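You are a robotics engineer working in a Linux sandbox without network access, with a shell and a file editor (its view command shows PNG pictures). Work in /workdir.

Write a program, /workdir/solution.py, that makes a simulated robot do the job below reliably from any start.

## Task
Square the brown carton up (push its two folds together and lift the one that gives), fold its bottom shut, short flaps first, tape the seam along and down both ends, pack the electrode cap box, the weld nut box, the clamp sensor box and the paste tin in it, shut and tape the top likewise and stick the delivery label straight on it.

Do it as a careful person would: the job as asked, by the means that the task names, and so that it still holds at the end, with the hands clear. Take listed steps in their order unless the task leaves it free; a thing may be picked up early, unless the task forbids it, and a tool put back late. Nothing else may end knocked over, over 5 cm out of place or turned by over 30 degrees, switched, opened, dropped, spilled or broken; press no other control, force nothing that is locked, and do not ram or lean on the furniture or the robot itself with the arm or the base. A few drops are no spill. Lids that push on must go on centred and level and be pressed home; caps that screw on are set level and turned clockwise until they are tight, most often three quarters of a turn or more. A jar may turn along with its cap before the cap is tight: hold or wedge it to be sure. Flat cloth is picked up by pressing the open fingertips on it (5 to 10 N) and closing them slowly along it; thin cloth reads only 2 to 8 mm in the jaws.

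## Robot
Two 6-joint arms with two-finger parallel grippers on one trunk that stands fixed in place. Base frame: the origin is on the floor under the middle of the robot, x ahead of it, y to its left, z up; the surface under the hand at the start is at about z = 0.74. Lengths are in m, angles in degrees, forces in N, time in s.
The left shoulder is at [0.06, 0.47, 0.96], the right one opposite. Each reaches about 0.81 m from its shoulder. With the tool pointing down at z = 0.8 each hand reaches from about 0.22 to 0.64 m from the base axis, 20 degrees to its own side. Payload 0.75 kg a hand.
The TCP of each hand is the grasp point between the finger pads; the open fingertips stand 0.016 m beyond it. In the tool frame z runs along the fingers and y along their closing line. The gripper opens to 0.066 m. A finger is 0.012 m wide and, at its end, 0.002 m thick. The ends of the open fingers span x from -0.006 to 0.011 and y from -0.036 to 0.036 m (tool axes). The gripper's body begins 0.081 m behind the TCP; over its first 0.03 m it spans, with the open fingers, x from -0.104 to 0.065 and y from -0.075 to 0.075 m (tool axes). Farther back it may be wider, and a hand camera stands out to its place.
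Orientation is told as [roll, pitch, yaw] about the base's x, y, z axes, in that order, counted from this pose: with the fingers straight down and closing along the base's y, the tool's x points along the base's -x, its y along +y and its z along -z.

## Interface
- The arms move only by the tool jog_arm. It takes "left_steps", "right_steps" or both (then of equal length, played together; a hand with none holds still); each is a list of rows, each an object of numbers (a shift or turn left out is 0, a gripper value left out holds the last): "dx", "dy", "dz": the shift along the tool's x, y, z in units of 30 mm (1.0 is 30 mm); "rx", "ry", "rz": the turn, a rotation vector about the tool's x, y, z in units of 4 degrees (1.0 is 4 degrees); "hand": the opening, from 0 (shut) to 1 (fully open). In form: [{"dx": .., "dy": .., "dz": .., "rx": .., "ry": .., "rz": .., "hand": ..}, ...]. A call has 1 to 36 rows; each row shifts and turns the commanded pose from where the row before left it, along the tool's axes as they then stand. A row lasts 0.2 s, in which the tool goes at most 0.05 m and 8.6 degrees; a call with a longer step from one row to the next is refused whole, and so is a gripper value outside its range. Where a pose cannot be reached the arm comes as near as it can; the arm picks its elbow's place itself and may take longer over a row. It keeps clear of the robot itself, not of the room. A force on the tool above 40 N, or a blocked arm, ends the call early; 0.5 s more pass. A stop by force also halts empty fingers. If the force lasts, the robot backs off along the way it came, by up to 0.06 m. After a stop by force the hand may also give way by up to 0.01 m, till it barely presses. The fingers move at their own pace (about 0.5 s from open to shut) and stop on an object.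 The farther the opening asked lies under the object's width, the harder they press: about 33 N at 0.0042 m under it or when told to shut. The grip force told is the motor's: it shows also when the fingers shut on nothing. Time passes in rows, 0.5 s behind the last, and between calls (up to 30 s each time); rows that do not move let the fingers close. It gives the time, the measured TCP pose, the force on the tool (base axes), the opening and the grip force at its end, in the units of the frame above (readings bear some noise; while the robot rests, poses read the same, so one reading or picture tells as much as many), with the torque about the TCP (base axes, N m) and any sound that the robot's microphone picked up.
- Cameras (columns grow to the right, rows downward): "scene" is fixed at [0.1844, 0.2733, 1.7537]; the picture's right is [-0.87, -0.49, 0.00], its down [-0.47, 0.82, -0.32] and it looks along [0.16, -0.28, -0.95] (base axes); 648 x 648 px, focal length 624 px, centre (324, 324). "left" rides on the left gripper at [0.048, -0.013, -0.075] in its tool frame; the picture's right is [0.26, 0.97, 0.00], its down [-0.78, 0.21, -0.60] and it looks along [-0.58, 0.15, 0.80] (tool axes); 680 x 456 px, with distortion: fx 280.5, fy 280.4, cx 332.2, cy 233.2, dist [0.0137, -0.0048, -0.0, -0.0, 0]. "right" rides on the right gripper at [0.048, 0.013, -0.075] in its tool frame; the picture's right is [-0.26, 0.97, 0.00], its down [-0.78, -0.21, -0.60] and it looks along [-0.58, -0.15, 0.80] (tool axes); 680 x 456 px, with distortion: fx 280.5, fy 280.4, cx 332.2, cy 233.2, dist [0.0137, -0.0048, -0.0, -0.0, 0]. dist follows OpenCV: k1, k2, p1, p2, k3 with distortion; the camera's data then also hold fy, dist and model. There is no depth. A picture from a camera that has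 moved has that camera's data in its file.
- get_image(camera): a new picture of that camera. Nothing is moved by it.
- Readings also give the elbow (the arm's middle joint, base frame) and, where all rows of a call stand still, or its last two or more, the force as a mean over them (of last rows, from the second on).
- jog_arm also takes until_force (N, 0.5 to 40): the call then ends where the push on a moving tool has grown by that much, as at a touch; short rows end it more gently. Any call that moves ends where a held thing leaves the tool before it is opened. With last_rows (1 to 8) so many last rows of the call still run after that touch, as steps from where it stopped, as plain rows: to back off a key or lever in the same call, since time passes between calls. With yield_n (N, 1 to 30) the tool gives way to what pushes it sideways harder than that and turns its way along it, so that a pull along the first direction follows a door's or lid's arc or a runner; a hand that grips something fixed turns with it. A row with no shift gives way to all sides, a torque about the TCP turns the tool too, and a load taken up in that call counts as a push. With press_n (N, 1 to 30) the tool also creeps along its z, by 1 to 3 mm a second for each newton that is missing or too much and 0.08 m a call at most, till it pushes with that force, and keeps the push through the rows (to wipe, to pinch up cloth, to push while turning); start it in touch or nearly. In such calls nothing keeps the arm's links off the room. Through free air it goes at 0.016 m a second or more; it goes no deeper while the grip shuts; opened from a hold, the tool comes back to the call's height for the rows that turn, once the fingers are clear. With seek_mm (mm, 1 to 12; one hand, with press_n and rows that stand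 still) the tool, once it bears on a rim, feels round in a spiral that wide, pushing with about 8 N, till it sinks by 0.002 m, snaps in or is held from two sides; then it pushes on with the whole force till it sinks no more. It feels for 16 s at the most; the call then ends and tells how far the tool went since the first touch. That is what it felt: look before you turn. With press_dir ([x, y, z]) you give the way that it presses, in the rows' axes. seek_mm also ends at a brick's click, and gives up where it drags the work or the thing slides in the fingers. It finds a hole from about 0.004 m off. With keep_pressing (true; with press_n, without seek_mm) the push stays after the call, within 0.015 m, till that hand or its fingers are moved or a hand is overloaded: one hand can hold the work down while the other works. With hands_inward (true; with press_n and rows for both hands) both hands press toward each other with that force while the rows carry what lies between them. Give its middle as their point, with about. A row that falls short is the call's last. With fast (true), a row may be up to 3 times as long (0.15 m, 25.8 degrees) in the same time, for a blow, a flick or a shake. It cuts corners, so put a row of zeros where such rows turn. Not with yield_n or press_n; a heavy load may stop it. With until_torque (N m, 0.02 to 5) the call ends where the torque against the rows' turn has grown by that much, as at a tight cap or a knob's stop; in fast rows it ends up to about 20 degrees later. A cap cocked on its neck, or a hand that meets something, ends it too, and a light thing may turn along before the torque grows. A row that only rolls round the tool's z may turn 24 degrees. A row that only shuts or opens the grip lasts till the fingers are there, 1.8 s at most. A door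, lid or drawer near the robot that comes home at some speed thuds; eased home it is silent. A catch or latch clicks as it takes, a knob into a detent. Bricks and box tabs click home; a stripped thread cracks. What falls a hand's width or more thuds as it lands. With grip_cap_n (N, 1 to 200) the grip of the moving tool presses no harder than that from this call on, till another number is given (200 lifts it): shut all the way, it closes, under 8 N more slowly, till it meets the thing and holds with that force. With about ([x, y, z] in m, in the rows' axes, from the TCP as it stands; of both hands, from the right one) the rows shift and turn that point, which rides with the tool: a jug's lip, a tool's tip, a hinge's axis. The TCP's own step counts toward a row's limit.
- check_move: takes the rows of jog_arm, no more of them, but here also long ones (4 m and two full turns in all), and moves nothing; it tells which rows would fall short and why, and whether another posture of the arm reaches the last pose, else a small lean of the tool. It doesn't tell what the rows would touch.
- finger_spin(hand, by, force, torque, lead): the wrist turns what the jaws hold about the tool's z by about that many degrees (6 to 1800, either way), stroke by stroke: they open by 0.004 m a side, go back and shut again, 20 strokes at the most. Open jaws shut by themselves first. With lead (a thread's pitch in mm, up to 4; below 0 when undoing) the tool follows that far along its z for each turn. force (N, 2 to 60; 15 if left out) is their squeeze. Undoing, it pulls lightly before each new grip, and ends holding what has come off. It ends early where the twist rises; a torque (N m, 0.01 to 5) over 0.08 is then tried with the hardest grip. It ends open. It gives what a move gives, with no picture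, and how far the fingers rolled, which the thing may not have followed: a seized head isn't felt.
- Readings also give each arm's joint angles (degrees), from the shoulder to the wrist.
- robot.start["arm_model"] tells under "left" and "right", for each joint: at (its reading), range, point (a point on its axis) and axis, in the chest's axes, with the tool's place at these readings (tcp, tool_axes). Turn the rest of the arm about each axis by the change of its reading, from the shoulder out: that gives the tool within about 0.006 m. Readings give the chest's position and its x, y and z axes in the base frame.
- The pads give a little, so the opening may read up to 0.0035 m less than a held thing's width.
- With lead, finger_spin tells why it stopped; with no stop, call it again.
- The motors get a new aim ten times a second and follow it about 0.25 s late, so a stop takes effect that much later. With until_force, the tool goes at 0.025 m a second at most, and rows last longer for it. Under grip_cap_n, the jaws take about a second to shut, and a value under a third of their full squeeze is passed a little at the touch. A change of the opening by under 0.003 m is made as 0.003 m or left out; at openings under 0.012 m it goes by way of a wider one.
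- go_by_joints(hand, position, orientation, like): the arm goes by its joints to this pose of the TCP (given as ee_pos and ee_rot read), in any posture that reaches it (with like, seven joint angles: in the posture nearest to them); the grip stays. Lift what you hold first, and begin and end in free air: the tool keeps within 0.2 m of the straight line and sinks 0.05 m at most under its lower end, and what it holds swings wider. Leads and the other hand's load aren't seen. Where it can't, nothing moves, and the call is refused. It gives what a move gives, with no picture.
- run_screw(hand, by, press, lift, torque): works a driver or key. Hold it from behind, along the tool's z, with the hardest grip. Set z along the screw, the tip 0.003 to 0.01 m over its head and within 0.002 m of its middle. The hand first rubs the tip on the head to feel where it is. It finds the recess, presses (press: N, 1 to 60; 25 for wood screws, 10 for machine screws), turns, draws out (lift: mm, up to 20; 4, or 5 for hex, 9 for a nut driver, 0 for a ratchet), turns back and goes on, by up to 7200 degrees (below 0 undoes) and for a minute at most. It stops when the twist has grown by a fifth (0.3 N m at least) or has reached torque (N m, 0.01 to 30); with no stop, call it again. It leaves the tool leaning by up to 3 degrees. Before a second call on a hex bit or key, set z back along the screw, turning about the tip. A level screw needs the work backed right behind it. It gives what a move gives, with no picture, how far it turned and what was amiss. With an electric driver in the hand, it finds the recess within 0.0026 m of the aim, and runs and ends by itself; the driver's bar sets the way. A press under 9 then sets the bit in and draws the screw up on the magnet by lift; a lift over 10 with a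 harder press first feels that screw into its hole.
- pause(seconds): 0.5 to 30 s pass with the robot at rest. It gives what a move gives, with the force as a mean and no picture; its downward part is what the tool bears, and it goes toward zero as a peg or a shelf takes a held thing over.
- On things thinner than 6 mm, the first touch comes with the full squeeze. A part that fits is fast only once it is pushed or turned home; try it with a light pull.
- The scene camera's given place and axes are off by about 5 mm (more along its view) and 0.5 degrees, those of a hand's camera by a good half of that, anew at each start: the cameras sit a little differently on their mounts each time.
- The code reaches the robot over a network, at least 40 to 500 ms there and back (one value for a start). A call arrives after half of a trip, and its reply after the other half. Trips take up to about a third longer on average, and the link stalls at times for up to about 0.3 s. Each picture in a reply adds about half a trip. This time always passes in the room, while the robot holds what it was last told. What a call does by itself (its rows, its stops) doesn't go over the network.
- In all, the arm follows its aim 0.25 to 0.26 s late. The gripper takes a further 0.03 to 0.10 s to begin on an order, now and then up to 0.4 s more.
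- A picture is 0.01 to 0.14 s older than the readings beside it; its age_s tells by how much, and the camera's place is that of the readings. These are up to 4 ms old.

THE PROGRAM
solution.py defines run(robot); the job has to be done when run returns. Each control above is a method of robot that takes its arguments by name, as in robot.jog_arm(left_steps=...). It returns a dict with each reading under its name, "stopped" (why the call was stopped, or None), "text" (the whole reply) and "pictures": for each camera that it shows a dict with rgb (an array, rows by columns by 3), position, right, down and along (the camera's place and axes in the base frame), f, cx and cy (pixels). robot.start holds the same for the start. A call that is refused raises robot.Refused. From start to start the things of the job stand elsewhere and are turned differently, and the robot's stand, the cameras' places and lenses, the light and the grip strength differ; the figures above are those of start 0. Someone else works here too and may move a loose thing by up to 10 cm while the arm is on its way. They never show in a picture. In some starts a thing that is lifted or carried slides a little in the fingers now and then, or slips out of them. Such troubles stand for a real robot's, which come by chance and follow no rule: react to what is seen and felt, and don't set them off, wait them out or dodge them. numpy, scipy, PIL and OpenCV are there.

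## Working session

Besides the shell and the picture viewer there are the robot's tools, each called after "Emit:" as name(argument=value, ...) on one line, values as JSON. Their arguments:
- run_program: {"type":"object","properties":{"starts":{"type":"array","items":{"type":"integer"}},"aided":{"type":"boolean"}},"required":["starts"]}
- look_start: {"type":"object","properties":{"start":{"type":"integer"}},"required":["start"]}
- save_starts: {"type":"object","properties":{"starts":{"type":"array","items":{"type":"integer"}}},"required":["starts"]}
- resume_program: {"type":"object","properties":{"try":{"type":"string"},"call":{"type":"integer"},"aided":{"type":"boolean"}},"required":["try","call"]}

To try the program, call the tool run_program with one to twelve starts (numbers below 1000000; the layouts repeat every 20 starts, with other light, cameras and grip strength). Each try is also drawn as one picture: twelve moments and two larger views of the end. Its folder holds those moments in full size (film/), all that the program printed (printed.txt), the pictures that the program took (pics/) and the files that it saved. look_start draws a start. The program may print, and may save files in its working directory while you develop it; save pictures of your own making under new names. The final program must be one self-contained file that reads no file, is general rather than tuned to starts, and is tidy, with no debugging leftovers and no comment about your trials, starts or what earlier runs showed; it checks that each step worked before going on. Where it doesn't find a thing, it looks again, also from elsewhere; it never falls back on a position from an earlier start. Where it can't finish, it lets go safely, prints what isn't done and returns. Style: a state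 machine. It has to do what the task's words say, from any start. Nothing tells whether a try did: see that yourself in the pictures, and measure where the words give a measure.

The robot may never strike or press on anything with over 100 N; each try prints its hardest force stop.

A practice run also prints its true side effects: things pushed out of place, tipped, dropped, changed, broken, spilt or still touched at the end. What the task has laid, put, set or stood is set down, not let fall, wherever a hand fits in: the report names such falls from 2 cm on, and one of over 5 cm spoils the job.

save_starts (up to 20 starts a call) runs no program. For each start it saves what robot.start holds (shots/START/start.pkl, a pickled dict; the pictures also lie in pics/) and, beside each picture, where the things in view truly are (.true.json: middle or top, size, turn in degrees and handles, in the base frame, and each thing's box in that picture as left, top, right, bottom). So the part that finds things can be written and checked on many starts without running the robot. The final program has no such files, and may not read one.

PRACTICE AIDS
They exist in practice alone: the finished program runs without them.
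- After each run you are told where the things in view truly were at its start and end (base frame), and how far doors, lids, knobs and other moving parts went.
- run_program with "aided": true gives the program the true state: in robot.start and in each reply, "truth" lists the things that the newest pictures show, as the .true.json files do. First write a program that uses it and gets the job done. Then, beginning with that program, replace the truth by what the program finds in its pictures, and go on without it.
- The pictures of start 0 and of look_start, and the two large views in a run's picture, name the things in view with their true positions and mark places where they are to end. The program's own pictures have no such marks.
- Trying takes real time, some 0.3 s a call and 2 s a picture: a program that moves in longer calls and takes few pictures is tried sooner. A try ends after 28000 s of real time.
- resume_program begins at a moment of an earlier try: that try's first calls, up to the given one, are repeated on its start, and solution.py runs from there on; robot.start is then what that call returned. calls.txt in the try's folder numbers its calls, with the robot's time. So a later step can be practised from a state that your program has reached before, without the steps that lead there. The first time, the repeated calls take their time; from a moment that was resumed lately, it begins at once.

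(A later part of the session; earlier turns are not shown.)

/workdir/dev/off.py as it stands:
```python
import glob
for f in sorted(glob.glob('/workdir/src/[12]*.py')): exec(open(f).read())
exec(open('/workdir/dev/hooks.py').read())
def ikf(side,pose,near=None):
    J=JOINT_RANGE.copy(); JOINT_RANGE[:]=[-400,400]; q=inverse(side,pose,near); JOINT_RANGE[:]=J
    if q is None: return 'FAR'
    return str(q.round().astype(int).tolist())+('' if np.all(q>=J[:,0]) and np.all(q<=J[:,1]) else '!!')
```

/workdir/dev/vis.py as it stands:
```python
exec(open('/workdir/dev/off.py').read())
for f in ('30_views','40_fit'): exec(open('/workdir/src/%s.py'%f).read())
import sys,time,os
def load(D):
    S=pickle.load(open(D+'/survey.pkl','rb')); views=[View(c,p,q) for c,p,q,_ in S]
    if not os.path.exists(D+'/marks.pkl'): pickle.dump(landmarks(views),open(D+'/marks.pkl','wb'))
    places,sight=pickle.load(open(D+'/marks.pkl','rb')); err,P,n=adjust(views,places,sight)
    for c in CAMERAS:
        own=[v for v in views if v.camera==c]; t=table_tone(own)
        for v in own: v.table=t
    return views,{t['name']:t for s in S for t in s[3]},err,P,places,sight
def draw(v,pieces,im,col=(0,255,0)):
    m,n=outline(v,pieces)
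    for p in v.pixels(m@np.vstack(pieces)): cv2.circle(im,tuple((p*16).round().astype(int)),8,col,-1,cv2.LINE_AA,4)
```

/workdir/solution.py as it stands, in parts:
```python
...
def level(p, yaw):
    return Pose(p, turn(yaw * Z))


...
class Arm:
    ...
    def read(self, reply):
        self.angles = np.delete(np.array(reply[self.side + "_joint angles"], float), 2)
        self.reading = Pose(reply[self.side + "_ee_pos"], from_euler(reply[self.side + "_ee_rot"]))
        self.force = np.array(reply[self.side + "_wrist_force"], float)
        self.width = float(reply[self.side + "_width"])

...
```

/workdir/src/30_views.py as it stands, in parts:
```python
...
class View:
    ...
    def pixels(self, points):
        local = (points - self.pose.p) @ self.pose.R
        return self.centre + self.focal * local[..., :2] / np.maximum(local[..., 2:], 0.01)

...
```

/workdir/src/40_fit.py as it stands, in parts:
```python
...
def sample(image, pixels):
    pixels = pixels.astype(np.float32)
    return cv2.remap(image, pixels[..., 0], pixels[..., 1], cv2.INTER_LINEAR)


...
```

```bash
cd /workdir; for f in e2 e3; do echo "#### $f"; cat dev/$f.py; done; for r in 010 011; do echo $r; cat runs/${r}_start*/printed.txt | head -20; done; cat dev/design.py; ls v | head -50
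```

```text
#### e2
def run(robot):
    d=D3(robot,7)
    x=0.325
    RL,RR=rpy(-30,0,0),rpy(10,0,0)
    d.go(right=tip((x,-0.47,0.86),RR),left=tip((x,-0.033,0.86),RL),hand={'left':0,'right':0})
    d.pic('scene')
    yl=-0.045; yr=yl-0.41
    d.go(right=tip((x,yr-0.014,0.77),RR),left=tip((x,yl+0.014,0.77),RL),v=0.02)
    d.go(right=tip((x,yr-0.014,0.739),RR),left=tip((x,yl+0.014,0.739),RL),v=0.02)
    for k in (0,20,30):
        r=d.go(right=tip((x,yr-0.004+k/1000,0.74+k/6000),RR),left=tip((x,yl+0.005-k/2500,0.74),RL),v=0.003); d.st(k)
    yB=yl-0.24+0.003
    def R_(a,r=0.168,dy=0.0):
        return tip(V(x,yB+dy-r*np.cos(np.radians(a)),0.74+r*np.sin(np.radians(a))),rpy(min(10+max(0,a-8)*1.3,75),0,0))
    for a,r,dl in ((6,.148,-7),(10,.155,-5),(14,.162,-1),(20,.168,3),(30,.168,5),(45,.166,6),(60,.163,6),(75,.16,6)):
        d.go(right=R_(a,r),left=tip((x,yl+dl/1000,0.741),rpy(-30-max(0,a-45)/4,0,0)),v=0.008); d.st(a)
    d.pics('a')
    for a in (60,45):
        d.go(right=R_(a,.16),v=0.008); d.st(a)
    for a in (75,85,92):
        d.go(right=R_(a,.155),left=tip((x,yl+0.008,0.745),rpy(-42,0,0)),v=0.008); d.st(a)
    d.pics('b')
    for a in (80,65,50):
        d.go(right=R_(a,.155),v=0.008); d.st(a)
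    d.take(robot.pause(seconds=10)); d.st('wait')
#### e3
def run(robot):
    d=Dev(robot)
    L=camlook("left",V(0.36,0.17,1.05),V(0.36,-0.12,0.96),-Z)
    print(ik('left',*L))
    d.go(right=(V(0.36,-0.12,0.98),rpy(0,0,0)),left=L)
    for i,(yaw,h) in enumerate(((0,1),(90,1),(90,0),(-90,0),(0,0))):
        d.go(right=(None,rpy(0,0,yaw)),hand={'right':h},n=4);d.show()
        d.pic('left','g%d'%i)
010
STOPPED stopped in row 2 (left hand): the force on the tool passed its limit at 40 N (the readings are from after the stop); the commanded pose is now the measured one
7 FL [ 2. -2.  1.] FR [ 8. -2. -5.] L [ 0.342 -0.03   0.757] R [ 0.339 -0.452  0.771] [0.349, -0.159, 0.743] -92.0 1 5.3
10 FL [  7. -10.   1.] FR [-7.  3.  3.] L [ 0.342 -0.03   0.756] R [ 0.335 -0.44   0.782] [0.349, -0.159, 0.742] -92.0 0 2.0
14 FL [ 7. -8.  0.] FR [-7.  2.  1.] L [ 0.342 -0.03   0.756] R [ 0.334 -0.442  0.792] [0.349, -0.159, 0.742] -92.0 0 2.0
20 FL [ 6. -9. -0.] FR [-7.  3.  2.] L [ 0.342 -0.03   0.756] R [ 0.335 -0.442  0.809] [0.349, -0.159, 0.742] -92.0 0 2.0
30 FL [ 6. -7. -0.] FR [-8.  4.  2.] L [ 0.342 -0.03   0.756] R [ 0.335 -0.434  0.834] [0.349, -0.159, 0.742] -92.0 0 2.0
45 FL [ 5. -6. -0.] FR [-6.  3.  4.] L [ 0.342 -0.03   0.756] R [ 0.334 -0.411  0.864] [0.349, -0.159, 0.742] -92.0 0 2.0
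60 FL [ 7. -9. -2.] FR [ 6. -2. -7.] L [ 0.34  -0.028  0.754] R [ 0.338 -0.377  0.883] [0.349, -0.159, 0.742] -92.0 0 2.0
75 FL [ 6. -6. -2.] FR [ 8. -3. -8.] L [ 0.338 -0.028  0.753] R [ 0.337 -0.337  0.896] [0.349, -0.159, 0.742] -92.0 0 2.0
70 FL [ 5. -6. -1.] FR [-6.  2.  1.] L [ 0.338 -0.028  0.753] R [ 0.335 -0.347  0.894] [0.348, -0.159, 0.742] -92.0 0 2.0
60 FL [ 4. -5. -2.] FR [-6.  3.  4.] L [ 0.338 -0.028  0.753] R [ 0.336 -0.372  0.883] [0.348, -0.159, 0.742] -92.0 0 2.0
50 FL [ 5. -4. -2.] FR [-7.  2.  4.] L [ 0.338 -0.028  0.753] R [ 0.336 -0.395  0.867] [0.348, -0.159, 0.742] -92.0 0 2.0
40 FL [ 4. -4. -1.] FR [ 3. -1. -6.] L [ 0.338 -0.028  0.753] R [ 0.335 -0.413  0.848] [0.348, -0.159, 0.742] -92.0 0 2.0
75 FL [ 4. -6. -6.] FR [ 6. -1. -8.] L [ 0.336 -0.027  0.752] R [ 0.338 -0.335  0.889] [0.348, -0.159, 0.742] -92.0 0 2.0
85 FL [ 3. -5. -6.] FR [ 8. -2. -8.] L [ 0.336 -0.026  0.752] R [ 0.337 -0.308  0.895] [0.348, -0.159, 0.742] -92.0 0 2.0
92 FL [ 3. -6. -5.] FR [ 8. -2. -7.] L [ 0.336 -0.026  0.752] R [ 0.337 -0.289  0.896] [0.348, -0.159, 0.742] -92.0 0 2.0
85 FL [ 3. -4. -5.] FR [ 4.  1. -5.] L [ 0.336 -0.026  0.753] R [ 0.336 -0.307  0.895] [0.348, -0.159, 0.742] -92.0 0 2.0
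75 FL [ 1. -4. -4.] FR [-7.  2.  3.] L [ 0.336 -0.027  0.753] R [ 0.335 -0.333  0.894] [0.348, -0.159, 0.742] -92.0 0 2.0
65 FL [ 2. -3. -4.] FR [-7.  3.  5.] L [ 0.336 -0.027  0.753] R [ 0.335 -0.357  0.885] [0.348, -0.159, 0.742] -92.0 0 2.0
50 FL [ 1. -3. -5.] FR [-6.  4.  5.] L [ 0.336 -0.026  0.753] R [ 0.335 -0.39   0.864] [0.348, -0.159, 0.742] -92.0 0 2.0
011
0 t8 L[326,-31,757] F[-6,11,5] R[330,-460,758] F[5,-1,0] C[0.335,-0.165,0.742] -90.0 0  Lw:2
20 t10 L[330,-33,756] F[-10,21,12] R[330,-455,758] F[7,-13,-8] C[0.339,-0.161,0.742] -91.0 0  Lw:2
30 t12 L[336,-32,756] F[-12,29,15] R[331,-454,759] F[8,-21,-6] C[0.343,-0.16,0.742] -91.0 0  Lw:3
6 t13 L[336,-32,756] F[-10,24,12] R[332,-453,770] F[5,-19,-8] C[0.344,-0.16,0.742] -91.0 0  Lw:6
10 t14 L[336,-32,756] F[-5,16,11] R[331,-451,782] F[5,-13,-5] C[0.344,-0.16,0.742] -91.0 0  Lw:10
14 t15 L[337,-33,756] F[5,2,8] R[325,-451,791] F[0,-8,-7] C[0.343,-0.161,0.743] -92.0 1  Lw:12
20 t17 L[337,-32,756] F[8,-8,1] R[324,-451,809] F[-2,-4,-7] C[0.342,-0.161,0.75] -92.0 4  Lw:10
30 t18 L[337,-30,756] F[9,-7,2] R[327,-446,837] F[-7,-5,3] C[0.343,-0.158,0.759] -92.0 8  Lw:10
45 t20 L[335,-27,754] F[6,-5,0] R[326,-414,866] F[-6,0,2] C[0.342,-0.157,0.745] -92.0 1  Lw:41
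60 t22 L[335,-27,753] F[8,-5,0] R[328,-379,888] F[-1,-1,3] C[0.343,-0.153,0.775] -91.0 16  Lw:23
75 t24 L[335,-26,753] F[7,-3,2] R[328,-340,898] F[8,-4,-7] C[0.344,-0.149,0.788] -91.0 23  Lw:21
60 t28 L[335,-26,753] F[5,-2,0] R[325,-375,885] F[-7,4,3] C[0.343,-0.153,0.779] -91.0 18  Lw:18
45 t30 L[335,-26,753] F[5,-2,-1] R[323,-404,860] F[0,0,-6] C[0.343,-0.154,0.77] -91.0 13  Lw:18
75 t32 L[330,-25,752] F[5,-6,-5] R[330,-339,895] F[4,-2,4] C[0.343,-0.148,0.787] -89.0 22  Lw:22
85 t34 L[329,-25,752] F[4,-5,-4] R[328,-312,898] F[8,-5,-7] C[0.342,-0.144,0.796] -89.0 27  Lw:19
92 t35 L[329,-25,752] F[3,-4,-4] R[328,-292,899] F[7,-2,-7] C[0.343,-0.142,0.8] -89.0 29  Lw:25
80 t39 L[328,-25,752] F[4,-4,-5] R[324,-321,898] F[-7,2,3] C[0.341,-0.145,0.794] -90.0 26  Lw:18
65 t41 L[326,-26,752] F[4,-4,-6] R[324,-360,886] F[-7,4,3] C[0.34,-0.152,0.783] -90.0 20  Lw:17
50 t42 L[326,-26,753] F[3,-2,-5] R[323,-391,864] F[-2,2,-7] C[0.339,-0.154,0.775] -90.0 16  Lw:17
wait t53 L[326,-26,754] F[2,-3,-2] R[324,-392,865] F[0,0,-6] C[0.34,-0.154,0.774] -90.0 16  Lw:17
exec(open('/workdir/dev/off.py').read())
rng=np.random.default_rng(1)
# candidates for the right arm; mirrored for the left
things=[span((0.5,0.85),(-0.7,0.7),(0.74,0.88)),span((0.58,0.85),(-0.7,0.7),(0.74,1.03)),span((0.76,0.9),(-1,1),(0.74,1.6)),span((0.1,0.8),(-0.8,0.8),(0.74,0.83))]
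cr=Crowd(things+FURNITURE); arm=Arm('right'); C=[]
while len(C)<1500:
    eye=rng.uniform((0.18,-0.52,0.97),(0.5,-0.02,1.22)); at=V(0.55,-0.07,0.78)+rng.uniform(-0.03,0.03,3)*(1,1,0)
    if not 0.28<norm(at-eye)<0.55: continue
    P=Pose(eye,axes_zx(at-eye,V(0,-1,0))@turn(rng.uniform(-110,110)*Z)@turn(-19*X))@CAM['right'].inverse(); q=inverse('right',P)
    if q is None or q[2]<55 or q[2]>155 or abs(q[3])>100 or not 20<q[4]<104 or abs(q[5])>140: continue
    if arm.clearance(q,cr,0.066)<0.055: continue
    C.append(q)
def jac(side,q,cam=True):
    T,pts,ax=chain(side,q); P=T@CAM[side] if cam else T
    J=np.zeros((6,12)); J[:3,:6]=(np.cross(ax,P.p-pts)*np.pi/180*1000).T; J[3:,:6]=ax.T
    if cam: J[:3,6:9]=P.R; J[3:,9:]=P.R
    return J,P
W=np.diag([1/0.7]*3+[1/0.08]*3)
def info(q):
    H=np.zeros((31,31))
    for k,side in enumerate(SIDES):
        J,P=jac(side,q); A=np.zeros((6,31)); A[:,12*k:12*k+12]=J; r=P.p-V(.4,0,.8)
        A[:3,24:27]=np.eye(3); A[:3,27:30]=np.cross(np.eye(3),r).T*np.pi/180*1000; A[3:,27:30]=np.eye(3); A[:3,30]=r*10
        H+=A.T@W@W@A
    return H
H0=np.diag(1/np.array([1,1,1,3,2,3,3,3,3,.3,.3,.3]*2+[99]*7)**2)
work=[inverse('right',tool_at(p,lean('right',t,r))) for p,t,r in (((.32,-.3,.9),62,0),((.32,-.3,.9),62,90),((.32,-.2,.76),10,0),((.4,-.45,.75),0,90),((.3,-.1,.76),20,0))]
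def cost(H):
    S=np.linalg.inv(H+H0); c=0
    for q in work:
        J,P=jac('right',q,False); A=np.zeros((3,31)); A[:,12:24]=J[:3]; r=P.p-V(.4,0,.8)
        A[:3,24:27]=np.eye(3); A[:3,27:30]=np.cross(np.eye(3),r).T*np.pi/180*1000; A[:3,30]=r*10
        c+=np.trace(A@S@A.T)
    return np.sqrt(c/len(work))
I=[info(q) for q in C]
for n in (7,):
    S=list(range(n))
    for sweep in range(3):
        for k in range(n):
            rest=sum(I[j] for i,j in enumerate(S) if i!=k); S[k]=min([j for j in range(len(C)) if all(np.abs(C[j]-C[m]).sum()>70 for i,m in enumerate(S) if i!=k)],key=lambda j:cost(rest+I[j]))
    print(n,cost(sum(I[j] for j in S)))
    for j in sorted(S,key=lambda j:C[j][5]): P=forward('right',C[j])@CAM['right']; print(C[j].round().astype(int).tolist(),P.p.round(2),P.R[:,2].round(2))
for q in ([-45,-45,125,0,80,0],[-60,-40,120,0,80,0]): print(forward('right',V(*q)).p,chain('right',V(*q))[1][2:4])
a.png
b.png
m0.png
m1.png
```

```bash
cd /workdir; cat dev/e2b.py; ls runs/012_start7 runs/057_start7 runs/058_start7; cat runs/037_start7/printed.txt runs/038_start7/printed.txt 2>/dev/null | cut -c1-220 | head -40
```

```text
def run(robot):
    d=D3(robot,7,13)
    d.pic('scene'); d.st()
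    R=rpy(0,0,0)
    d.go(right=tip((0.235,-0.25,0.95),R)); 
    d.go(right=tip((0.235,-0.25,0.865),R)); d.st('',arms='r')
    for z in (0.85,0.84,0.83,0.865,0.82,0.81,0.865):
        d.go(right=tip((0.235,-0.25,z),R),v=0.01); d.st(z,'r')
    d.pics('a','sr')
    d.go(right=tip((0.235,-0.25,1.0),R)); 
    for k,u in d.truth.items():
        if 'now' in u: print(k,u['centre'],u['pivot'],u.get('handles'),u['now'])
runs/012_start7:
a_l.pkl
a_l.png
a_r.pkl
a_r.png
a_s.pkl
a_s.png
b_l.pkl
b_l.png
b_r.pkl
b_r.png
b_s.pkl
b_s.png
calls.txt
cmdlog.pkl
film
film.png
pics
printed.txt
solution.py

runs/057_start7:
a_r.pkl
a_r.png
a_s.pkl
a_s.png
calls.txt
film
film.png
pics
printed.txt
solution.py
state.pkl
wl.pkl

runs/058_start7:
calls.txt
err.pkl
film
film.png
marks.pkl
o00.png
o01.png
o02.png
o03.png
o04.png
o05.png
o06.png
o07.png
o08.png
o09.png
o10.png
o11.png
o12.png
o13.png
o14.png
pics
printed.txt
s00.png
s01.png
s02.png
s03.png
s04.png
s05.png
s06.png
s07.png
s08.png
s09.png
s10.png
s11.png
s12.png
s13.png
s14.png
solution.py
survey.pkl
[ 0.333 -0.191  0.876]
pre t94 L e[0,2,-1] r[0,0,0] F[-5,9,1] R e[0,0,1] r[0,0,0] F[12,-3,-2] box[333,-191,876] -88.0 90 Lw:88
42 t96 L e[0,1,-2] r[0,0,0] F[-5,17,6] R e[1,-5,0] r[0,0,0] F[3,-7,7] box[334,-193,876] -72.0 90 Lb:29 Lw:88 Rb:27
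98 t98 L e[0,-2,10] r[-1,0,0] F[2,-4,13] R e[1,1,3] r[0,-1,0] F[4,0,14] box[335,-193,876] -72.0 90 Lb:89 Lw:88 Rb:94
rho30 t100 L e[5,0,5] r[0,-3,-1] F[0,0,8] R e[-1,2,4] r[0,2,-2] F[5,0,10] box[337,-192,876] -72.0 90 Kt:2 Lb:100 Lw:88 Rb:91
rho45 t102 L e[9,1,7] r[0,-3,-1] F[-1,2,9] R e[-2,3,5] r[0,2,-1] F[4,1,11] box[340,-192,876] -72.0 90 Kt:3 Lb:96 Lw:88 Rb:91
rho60 t103 L e[13,3,6] r[0,-3,0] F[-1,4,10] R e[-3,4,5] r[0,2,-1] F[3,0,13] box[341,-190,876] -72.0 90 Kt:4 Lb:95 Lw:88 Rb:91
rho75 t105 L e[16,5,4] r[0,-2,1] F[0,5,8] R e[-4,4,4] r[0,1,0] F[2,-1,13] box[342,-190,876] -71.0 90 Kt:5 Lb:94 Lw:88 Rb:90
rho90 t106 L e[9,3,2] r[0,-1,1] F[1,1,8] R e[-3,4,2] r[0,1,0] F[6,3,6] box[339,-192,876] -69.0 90 Lb:95 Lw:88 Rb:92
w0.055 0.053 0.053 t109 L e[8,2,2] r[0,0,1] F[4,-9,9] R e[-2,4,1] r[0,0,0] F[-1,0,15] box[339,-192,876] -68.0 90 Lb:95 Lw:88 Rb:93
w0.045 0.044 0.043 t110 L e[8,1,3] r[0,0,1] F[6,-9,9] R e[-2,4,1] r[0,0,0] F[0,1,15] box[340,-192,876] -68.0 90 Lb:93 Lw:88 Rb:93
w0.035 0.033 0.034 t112 L e[7,1,3] r[0,0,1] F[5,-10,8] R e[-2,5,1] r[0,0,0] F[-1,1,14] box[340,-191,876] -68.0 90 Lb:92 Lw:88 Rb:93
w0.028 0.027 0.026 t114 L e[7,1,2] r[0,0,1] F[6,-9,10] R e[-2,5,1] r[0,0,1] F[0,3,13] box[340,-191,876] -68.0 90 Lb:95 Lw:88 Rb:93
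open t117 L e[4,2,3] r[0,0,0] F[-1,4,3] R e[-4,4,1] r[0,0,1] F[-3,2,3] box[338,-192,876] -68.0 90 Lb:94 Lw:88 Rb:93
lift t118 L e[3,1,3] r[0,0,0] F[1,-1,-5] R e[-4,2,-2] r[0,1,1] F[0,1,-8] box[337,-194,877] -68.0 90 Lb:74 Lw:88 Rb:87
out t121 L e[-1,0,-1] r[0,0,0] F[6,-10,-4] R e[-2,1,-1] r[0,0,0] F[0,2,-7] box[350,-289,895] -70.0 87 Lb:55 Lw:88 Rb:71
[ 0.333 -0.191  0.876]
pre t98 L e[-1,1,-1] r[0,0,0] F[-4,9,0] R e[0,-1,0] r[0,0,0] F[8,-4,-2] box[333,-191,876] -88.0 90 Lw:88
42 t100 L e[9,4,0] r[0,0,1] F[-4,16,7] R e[3,-3,1] r[0,0,-1] F[1,-9,10] box[333,-192,876] -87.0 90 Lb:33 Lw:87 Rb:31
98 t103 L e[-2,0,-1] r[0,-1,-1] F[0,0,9] R e[1,1,0] r[0,-1,0] F[4,1,10] box[330,-192,876] -87.0 90 Lb:109 Lw:88 Rb:108
rho30 t105 L e[0,-2,4] r[0,-5,-2] F[-2,1,8] R e[2,1,3] r[0,-6,3] F[-3,0,9] box[328,-192,876] -87.0 90 Fb:8 Ft:3 Lb:99 Lw:88 Rb:101
rho45 t106 L e[1,-1,6] r[0,-5,-2] F[-3,5,10] R e[1,1,4] r[0,-6,3] F[-2,-2,10] box[326,-192,876] -87.0 90 Fb:22 Ft:4 Lb:96 Lw:88 Rb:97
rho60 t108 L e[2,0,6] r[0,-3,-1] F[-2,6,10] R e[3,1,5] r[0,-5,2] F[-7,-1,15] box[326,-192,876] -87.0 90 Fb:34 Ft:4 Lb:94 Lw:88 Rb:94
rho75 t109 L e[2,0,4] r[0,-2,-1] F[-4,8,10] R e[3,0,4] r[0,-4,1] F[-6,-1,14] box[324,-192,876] -87.0 90 Fb:44 Ft:6 Lb:94 Lw:88 Rb:94
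rho90 t110 L e[0,1,1] r[0,-1,0] F[-4,8,9] R e[2,-1,1] r[0,-1,0] F[-3,-1,10] box[320,-192,876] -87.0 90 Fb:52 Ft:8 Lb:95 Lw:88 Rb:95
w0.055 0.054 0.054 t114 L e[-1,-1,1] r[0,0,0] F[1,-6,8] R e[-1,1,1] r[0,0,0] F[3,1,13] box[316,-193,876] -88.0 90 Fb:59 Lb:95 Lw:88 Rb:95
w0.045 0.043 0.044 t115 L e[-2,-1,0] r[0,0,0] F[1,-4,10] R e[-1,3,1] r[0,0,0] F[4,4,13] box[315,-193,876] -88.0 90 Fb:66 Lb:95 Lw:88 Rb:95
w0.035 0.035 0.034 t117 L e[-3,-2,1] r[0,0,-1] F[2,-6,10] R e[-2,3,1] r[0,0,1] F[2,2,13] box[315,-193,876] -88.0 90 Fb:71 Lb:95 Lw:88 Rb:95
w0.028 0.027 0.027 t119 L e[-2,-2,1] r[0,0,0] F[3,-8,10] R e[-3,3,1] r[0,0,1] F[2,2,11] box[315,-194,876] -88.0 90 Fb:76 Lb:95 Lw:88 Rb:95
open t122 L e[-3,0,1] r[0,0,0] F[-3,2,3] R e[-2,3,1] r[0,0,0] F[0,3,1] box[315,-194,876] -88.0 90 Fb:52 Lb:95 Lw:88 Rb:95
lift t123 L e[-2,0,-2] r[0,0,0] F[0,-1,-6] R e[-2,1,0] r[0,0,0] F[-1,1,-6] box[318,-194,876] -88.0 90 Fb:46 Lb:89 Lw:88 Rb:85
out t126 L e[0,-1,-1] r[0,0,0] F[6,-11,-3] R e[-1,1,0] r[0,0,0] F[-1,2,-6] box[318,-196,876] -88.0 90 Fb:39 Lb:89 Lw:88 Rb:84
```

```bash
cd /workdir; python3 - <<'E'
import cv2,pickle
S=pickle.load(open('runs/058_start7/survey.pkl','rb'))
im=S[0][1]['rgb'][:,:,::-1]
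cv2.imwrite('v/a.png',cv2.resize(im,None,fx=1.8,fy=1.8,interpolation=cv2.INTER_CUBIC))
E
```

```text
(no output)
```

View /workdir/v/a.png

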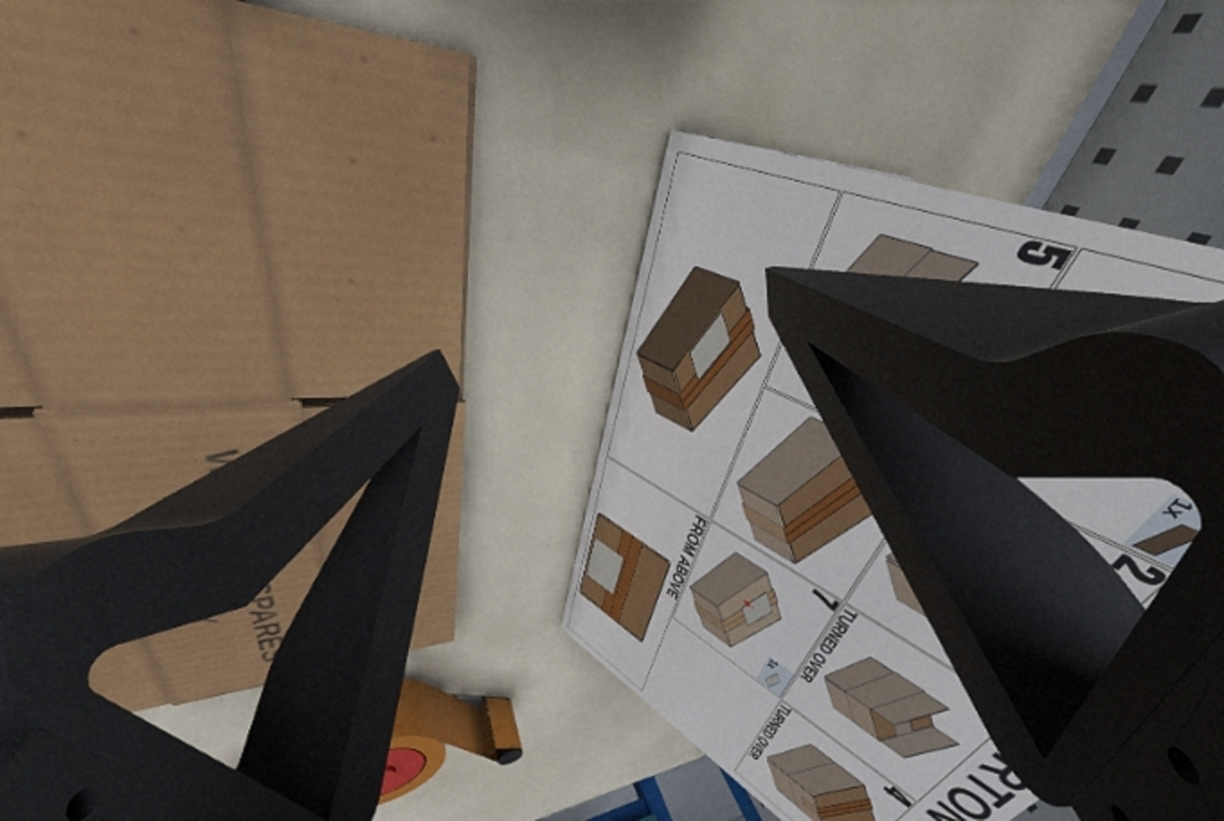

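```bash
cd /workdir; python3 - <<'E'
import cv2,pickle,numpy as np
exec(open('dev/vis.py').read())
views,T,err,P,_,_=load('runs/058_start7')
L=level((*T['leaflet']['centre'][:2],0),T['leaflet']['yaw']+90)
ys=np.arange(0.22,-0.22,-0.0005); zs=np.arange(1.01,0.735,-0.00045)
Yy,Zz=np.meshgrid(ys,zs); G=L(np.stack([-0.101+0.572*(Zz-0.74),Yy,Zz],-1))
out=[]
for i in (0,4,5,9,10):
    v=views[i]; px=v.pixels(G); out.append(sample(v.rgb,px)[:,:,::-1])
cv2.imwrite('v/a.png',np.hstack(out[:2]))
cv2.imwrite('v/b.png',np.hstack(out[2:4]))
E
cat runs/012_start7/solution.py | sed -n '/^def run/,$p'
```

```text
def run(robot):
    d=D3(robot,7,11)
    d.pic('scene')
    x=0.325;yl=-0.045
    yB=yl-0.24+0.004
    def R_(a,dl):
        c=V(x,yB-0.17*np.cos(np.radians(a)),0.7435+0.17*np.sin(np.radians(a)))
        u=unit(V(x,yB+0.24,0.7435)-c)
        return tip(c+V(0,-0.005,-0.010)+u*dl/1000,rpy(10-a*0.15,0,0))
    for a,dl,l in ((8,26,-7),(12,20,-5),(16,15,-2),(22,10,1),(30,8,4),(45,6,5),(60,5,6),(75,5,6)):
        d.go(right=R_(a,dl),left=tip((x,yl+l/1000,0.741),rpy(-30-max(0,a-45)/4,0,0)),v=0.008); d.st(a)
    for a in (90,100):
        d.go(right=R_(a,5),left=tip((x,yl+0.008,0.745),rpy(-42,0,0)),v=0.008); d.st(a)
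    d.pics('a')
    for a in (85,70,55):
        d.go(right=R_(a,0),v=0.008); d.st(a)
    d.take(robot.pause(seconds=10)); d.st('wait')
    d.pics('b')
```

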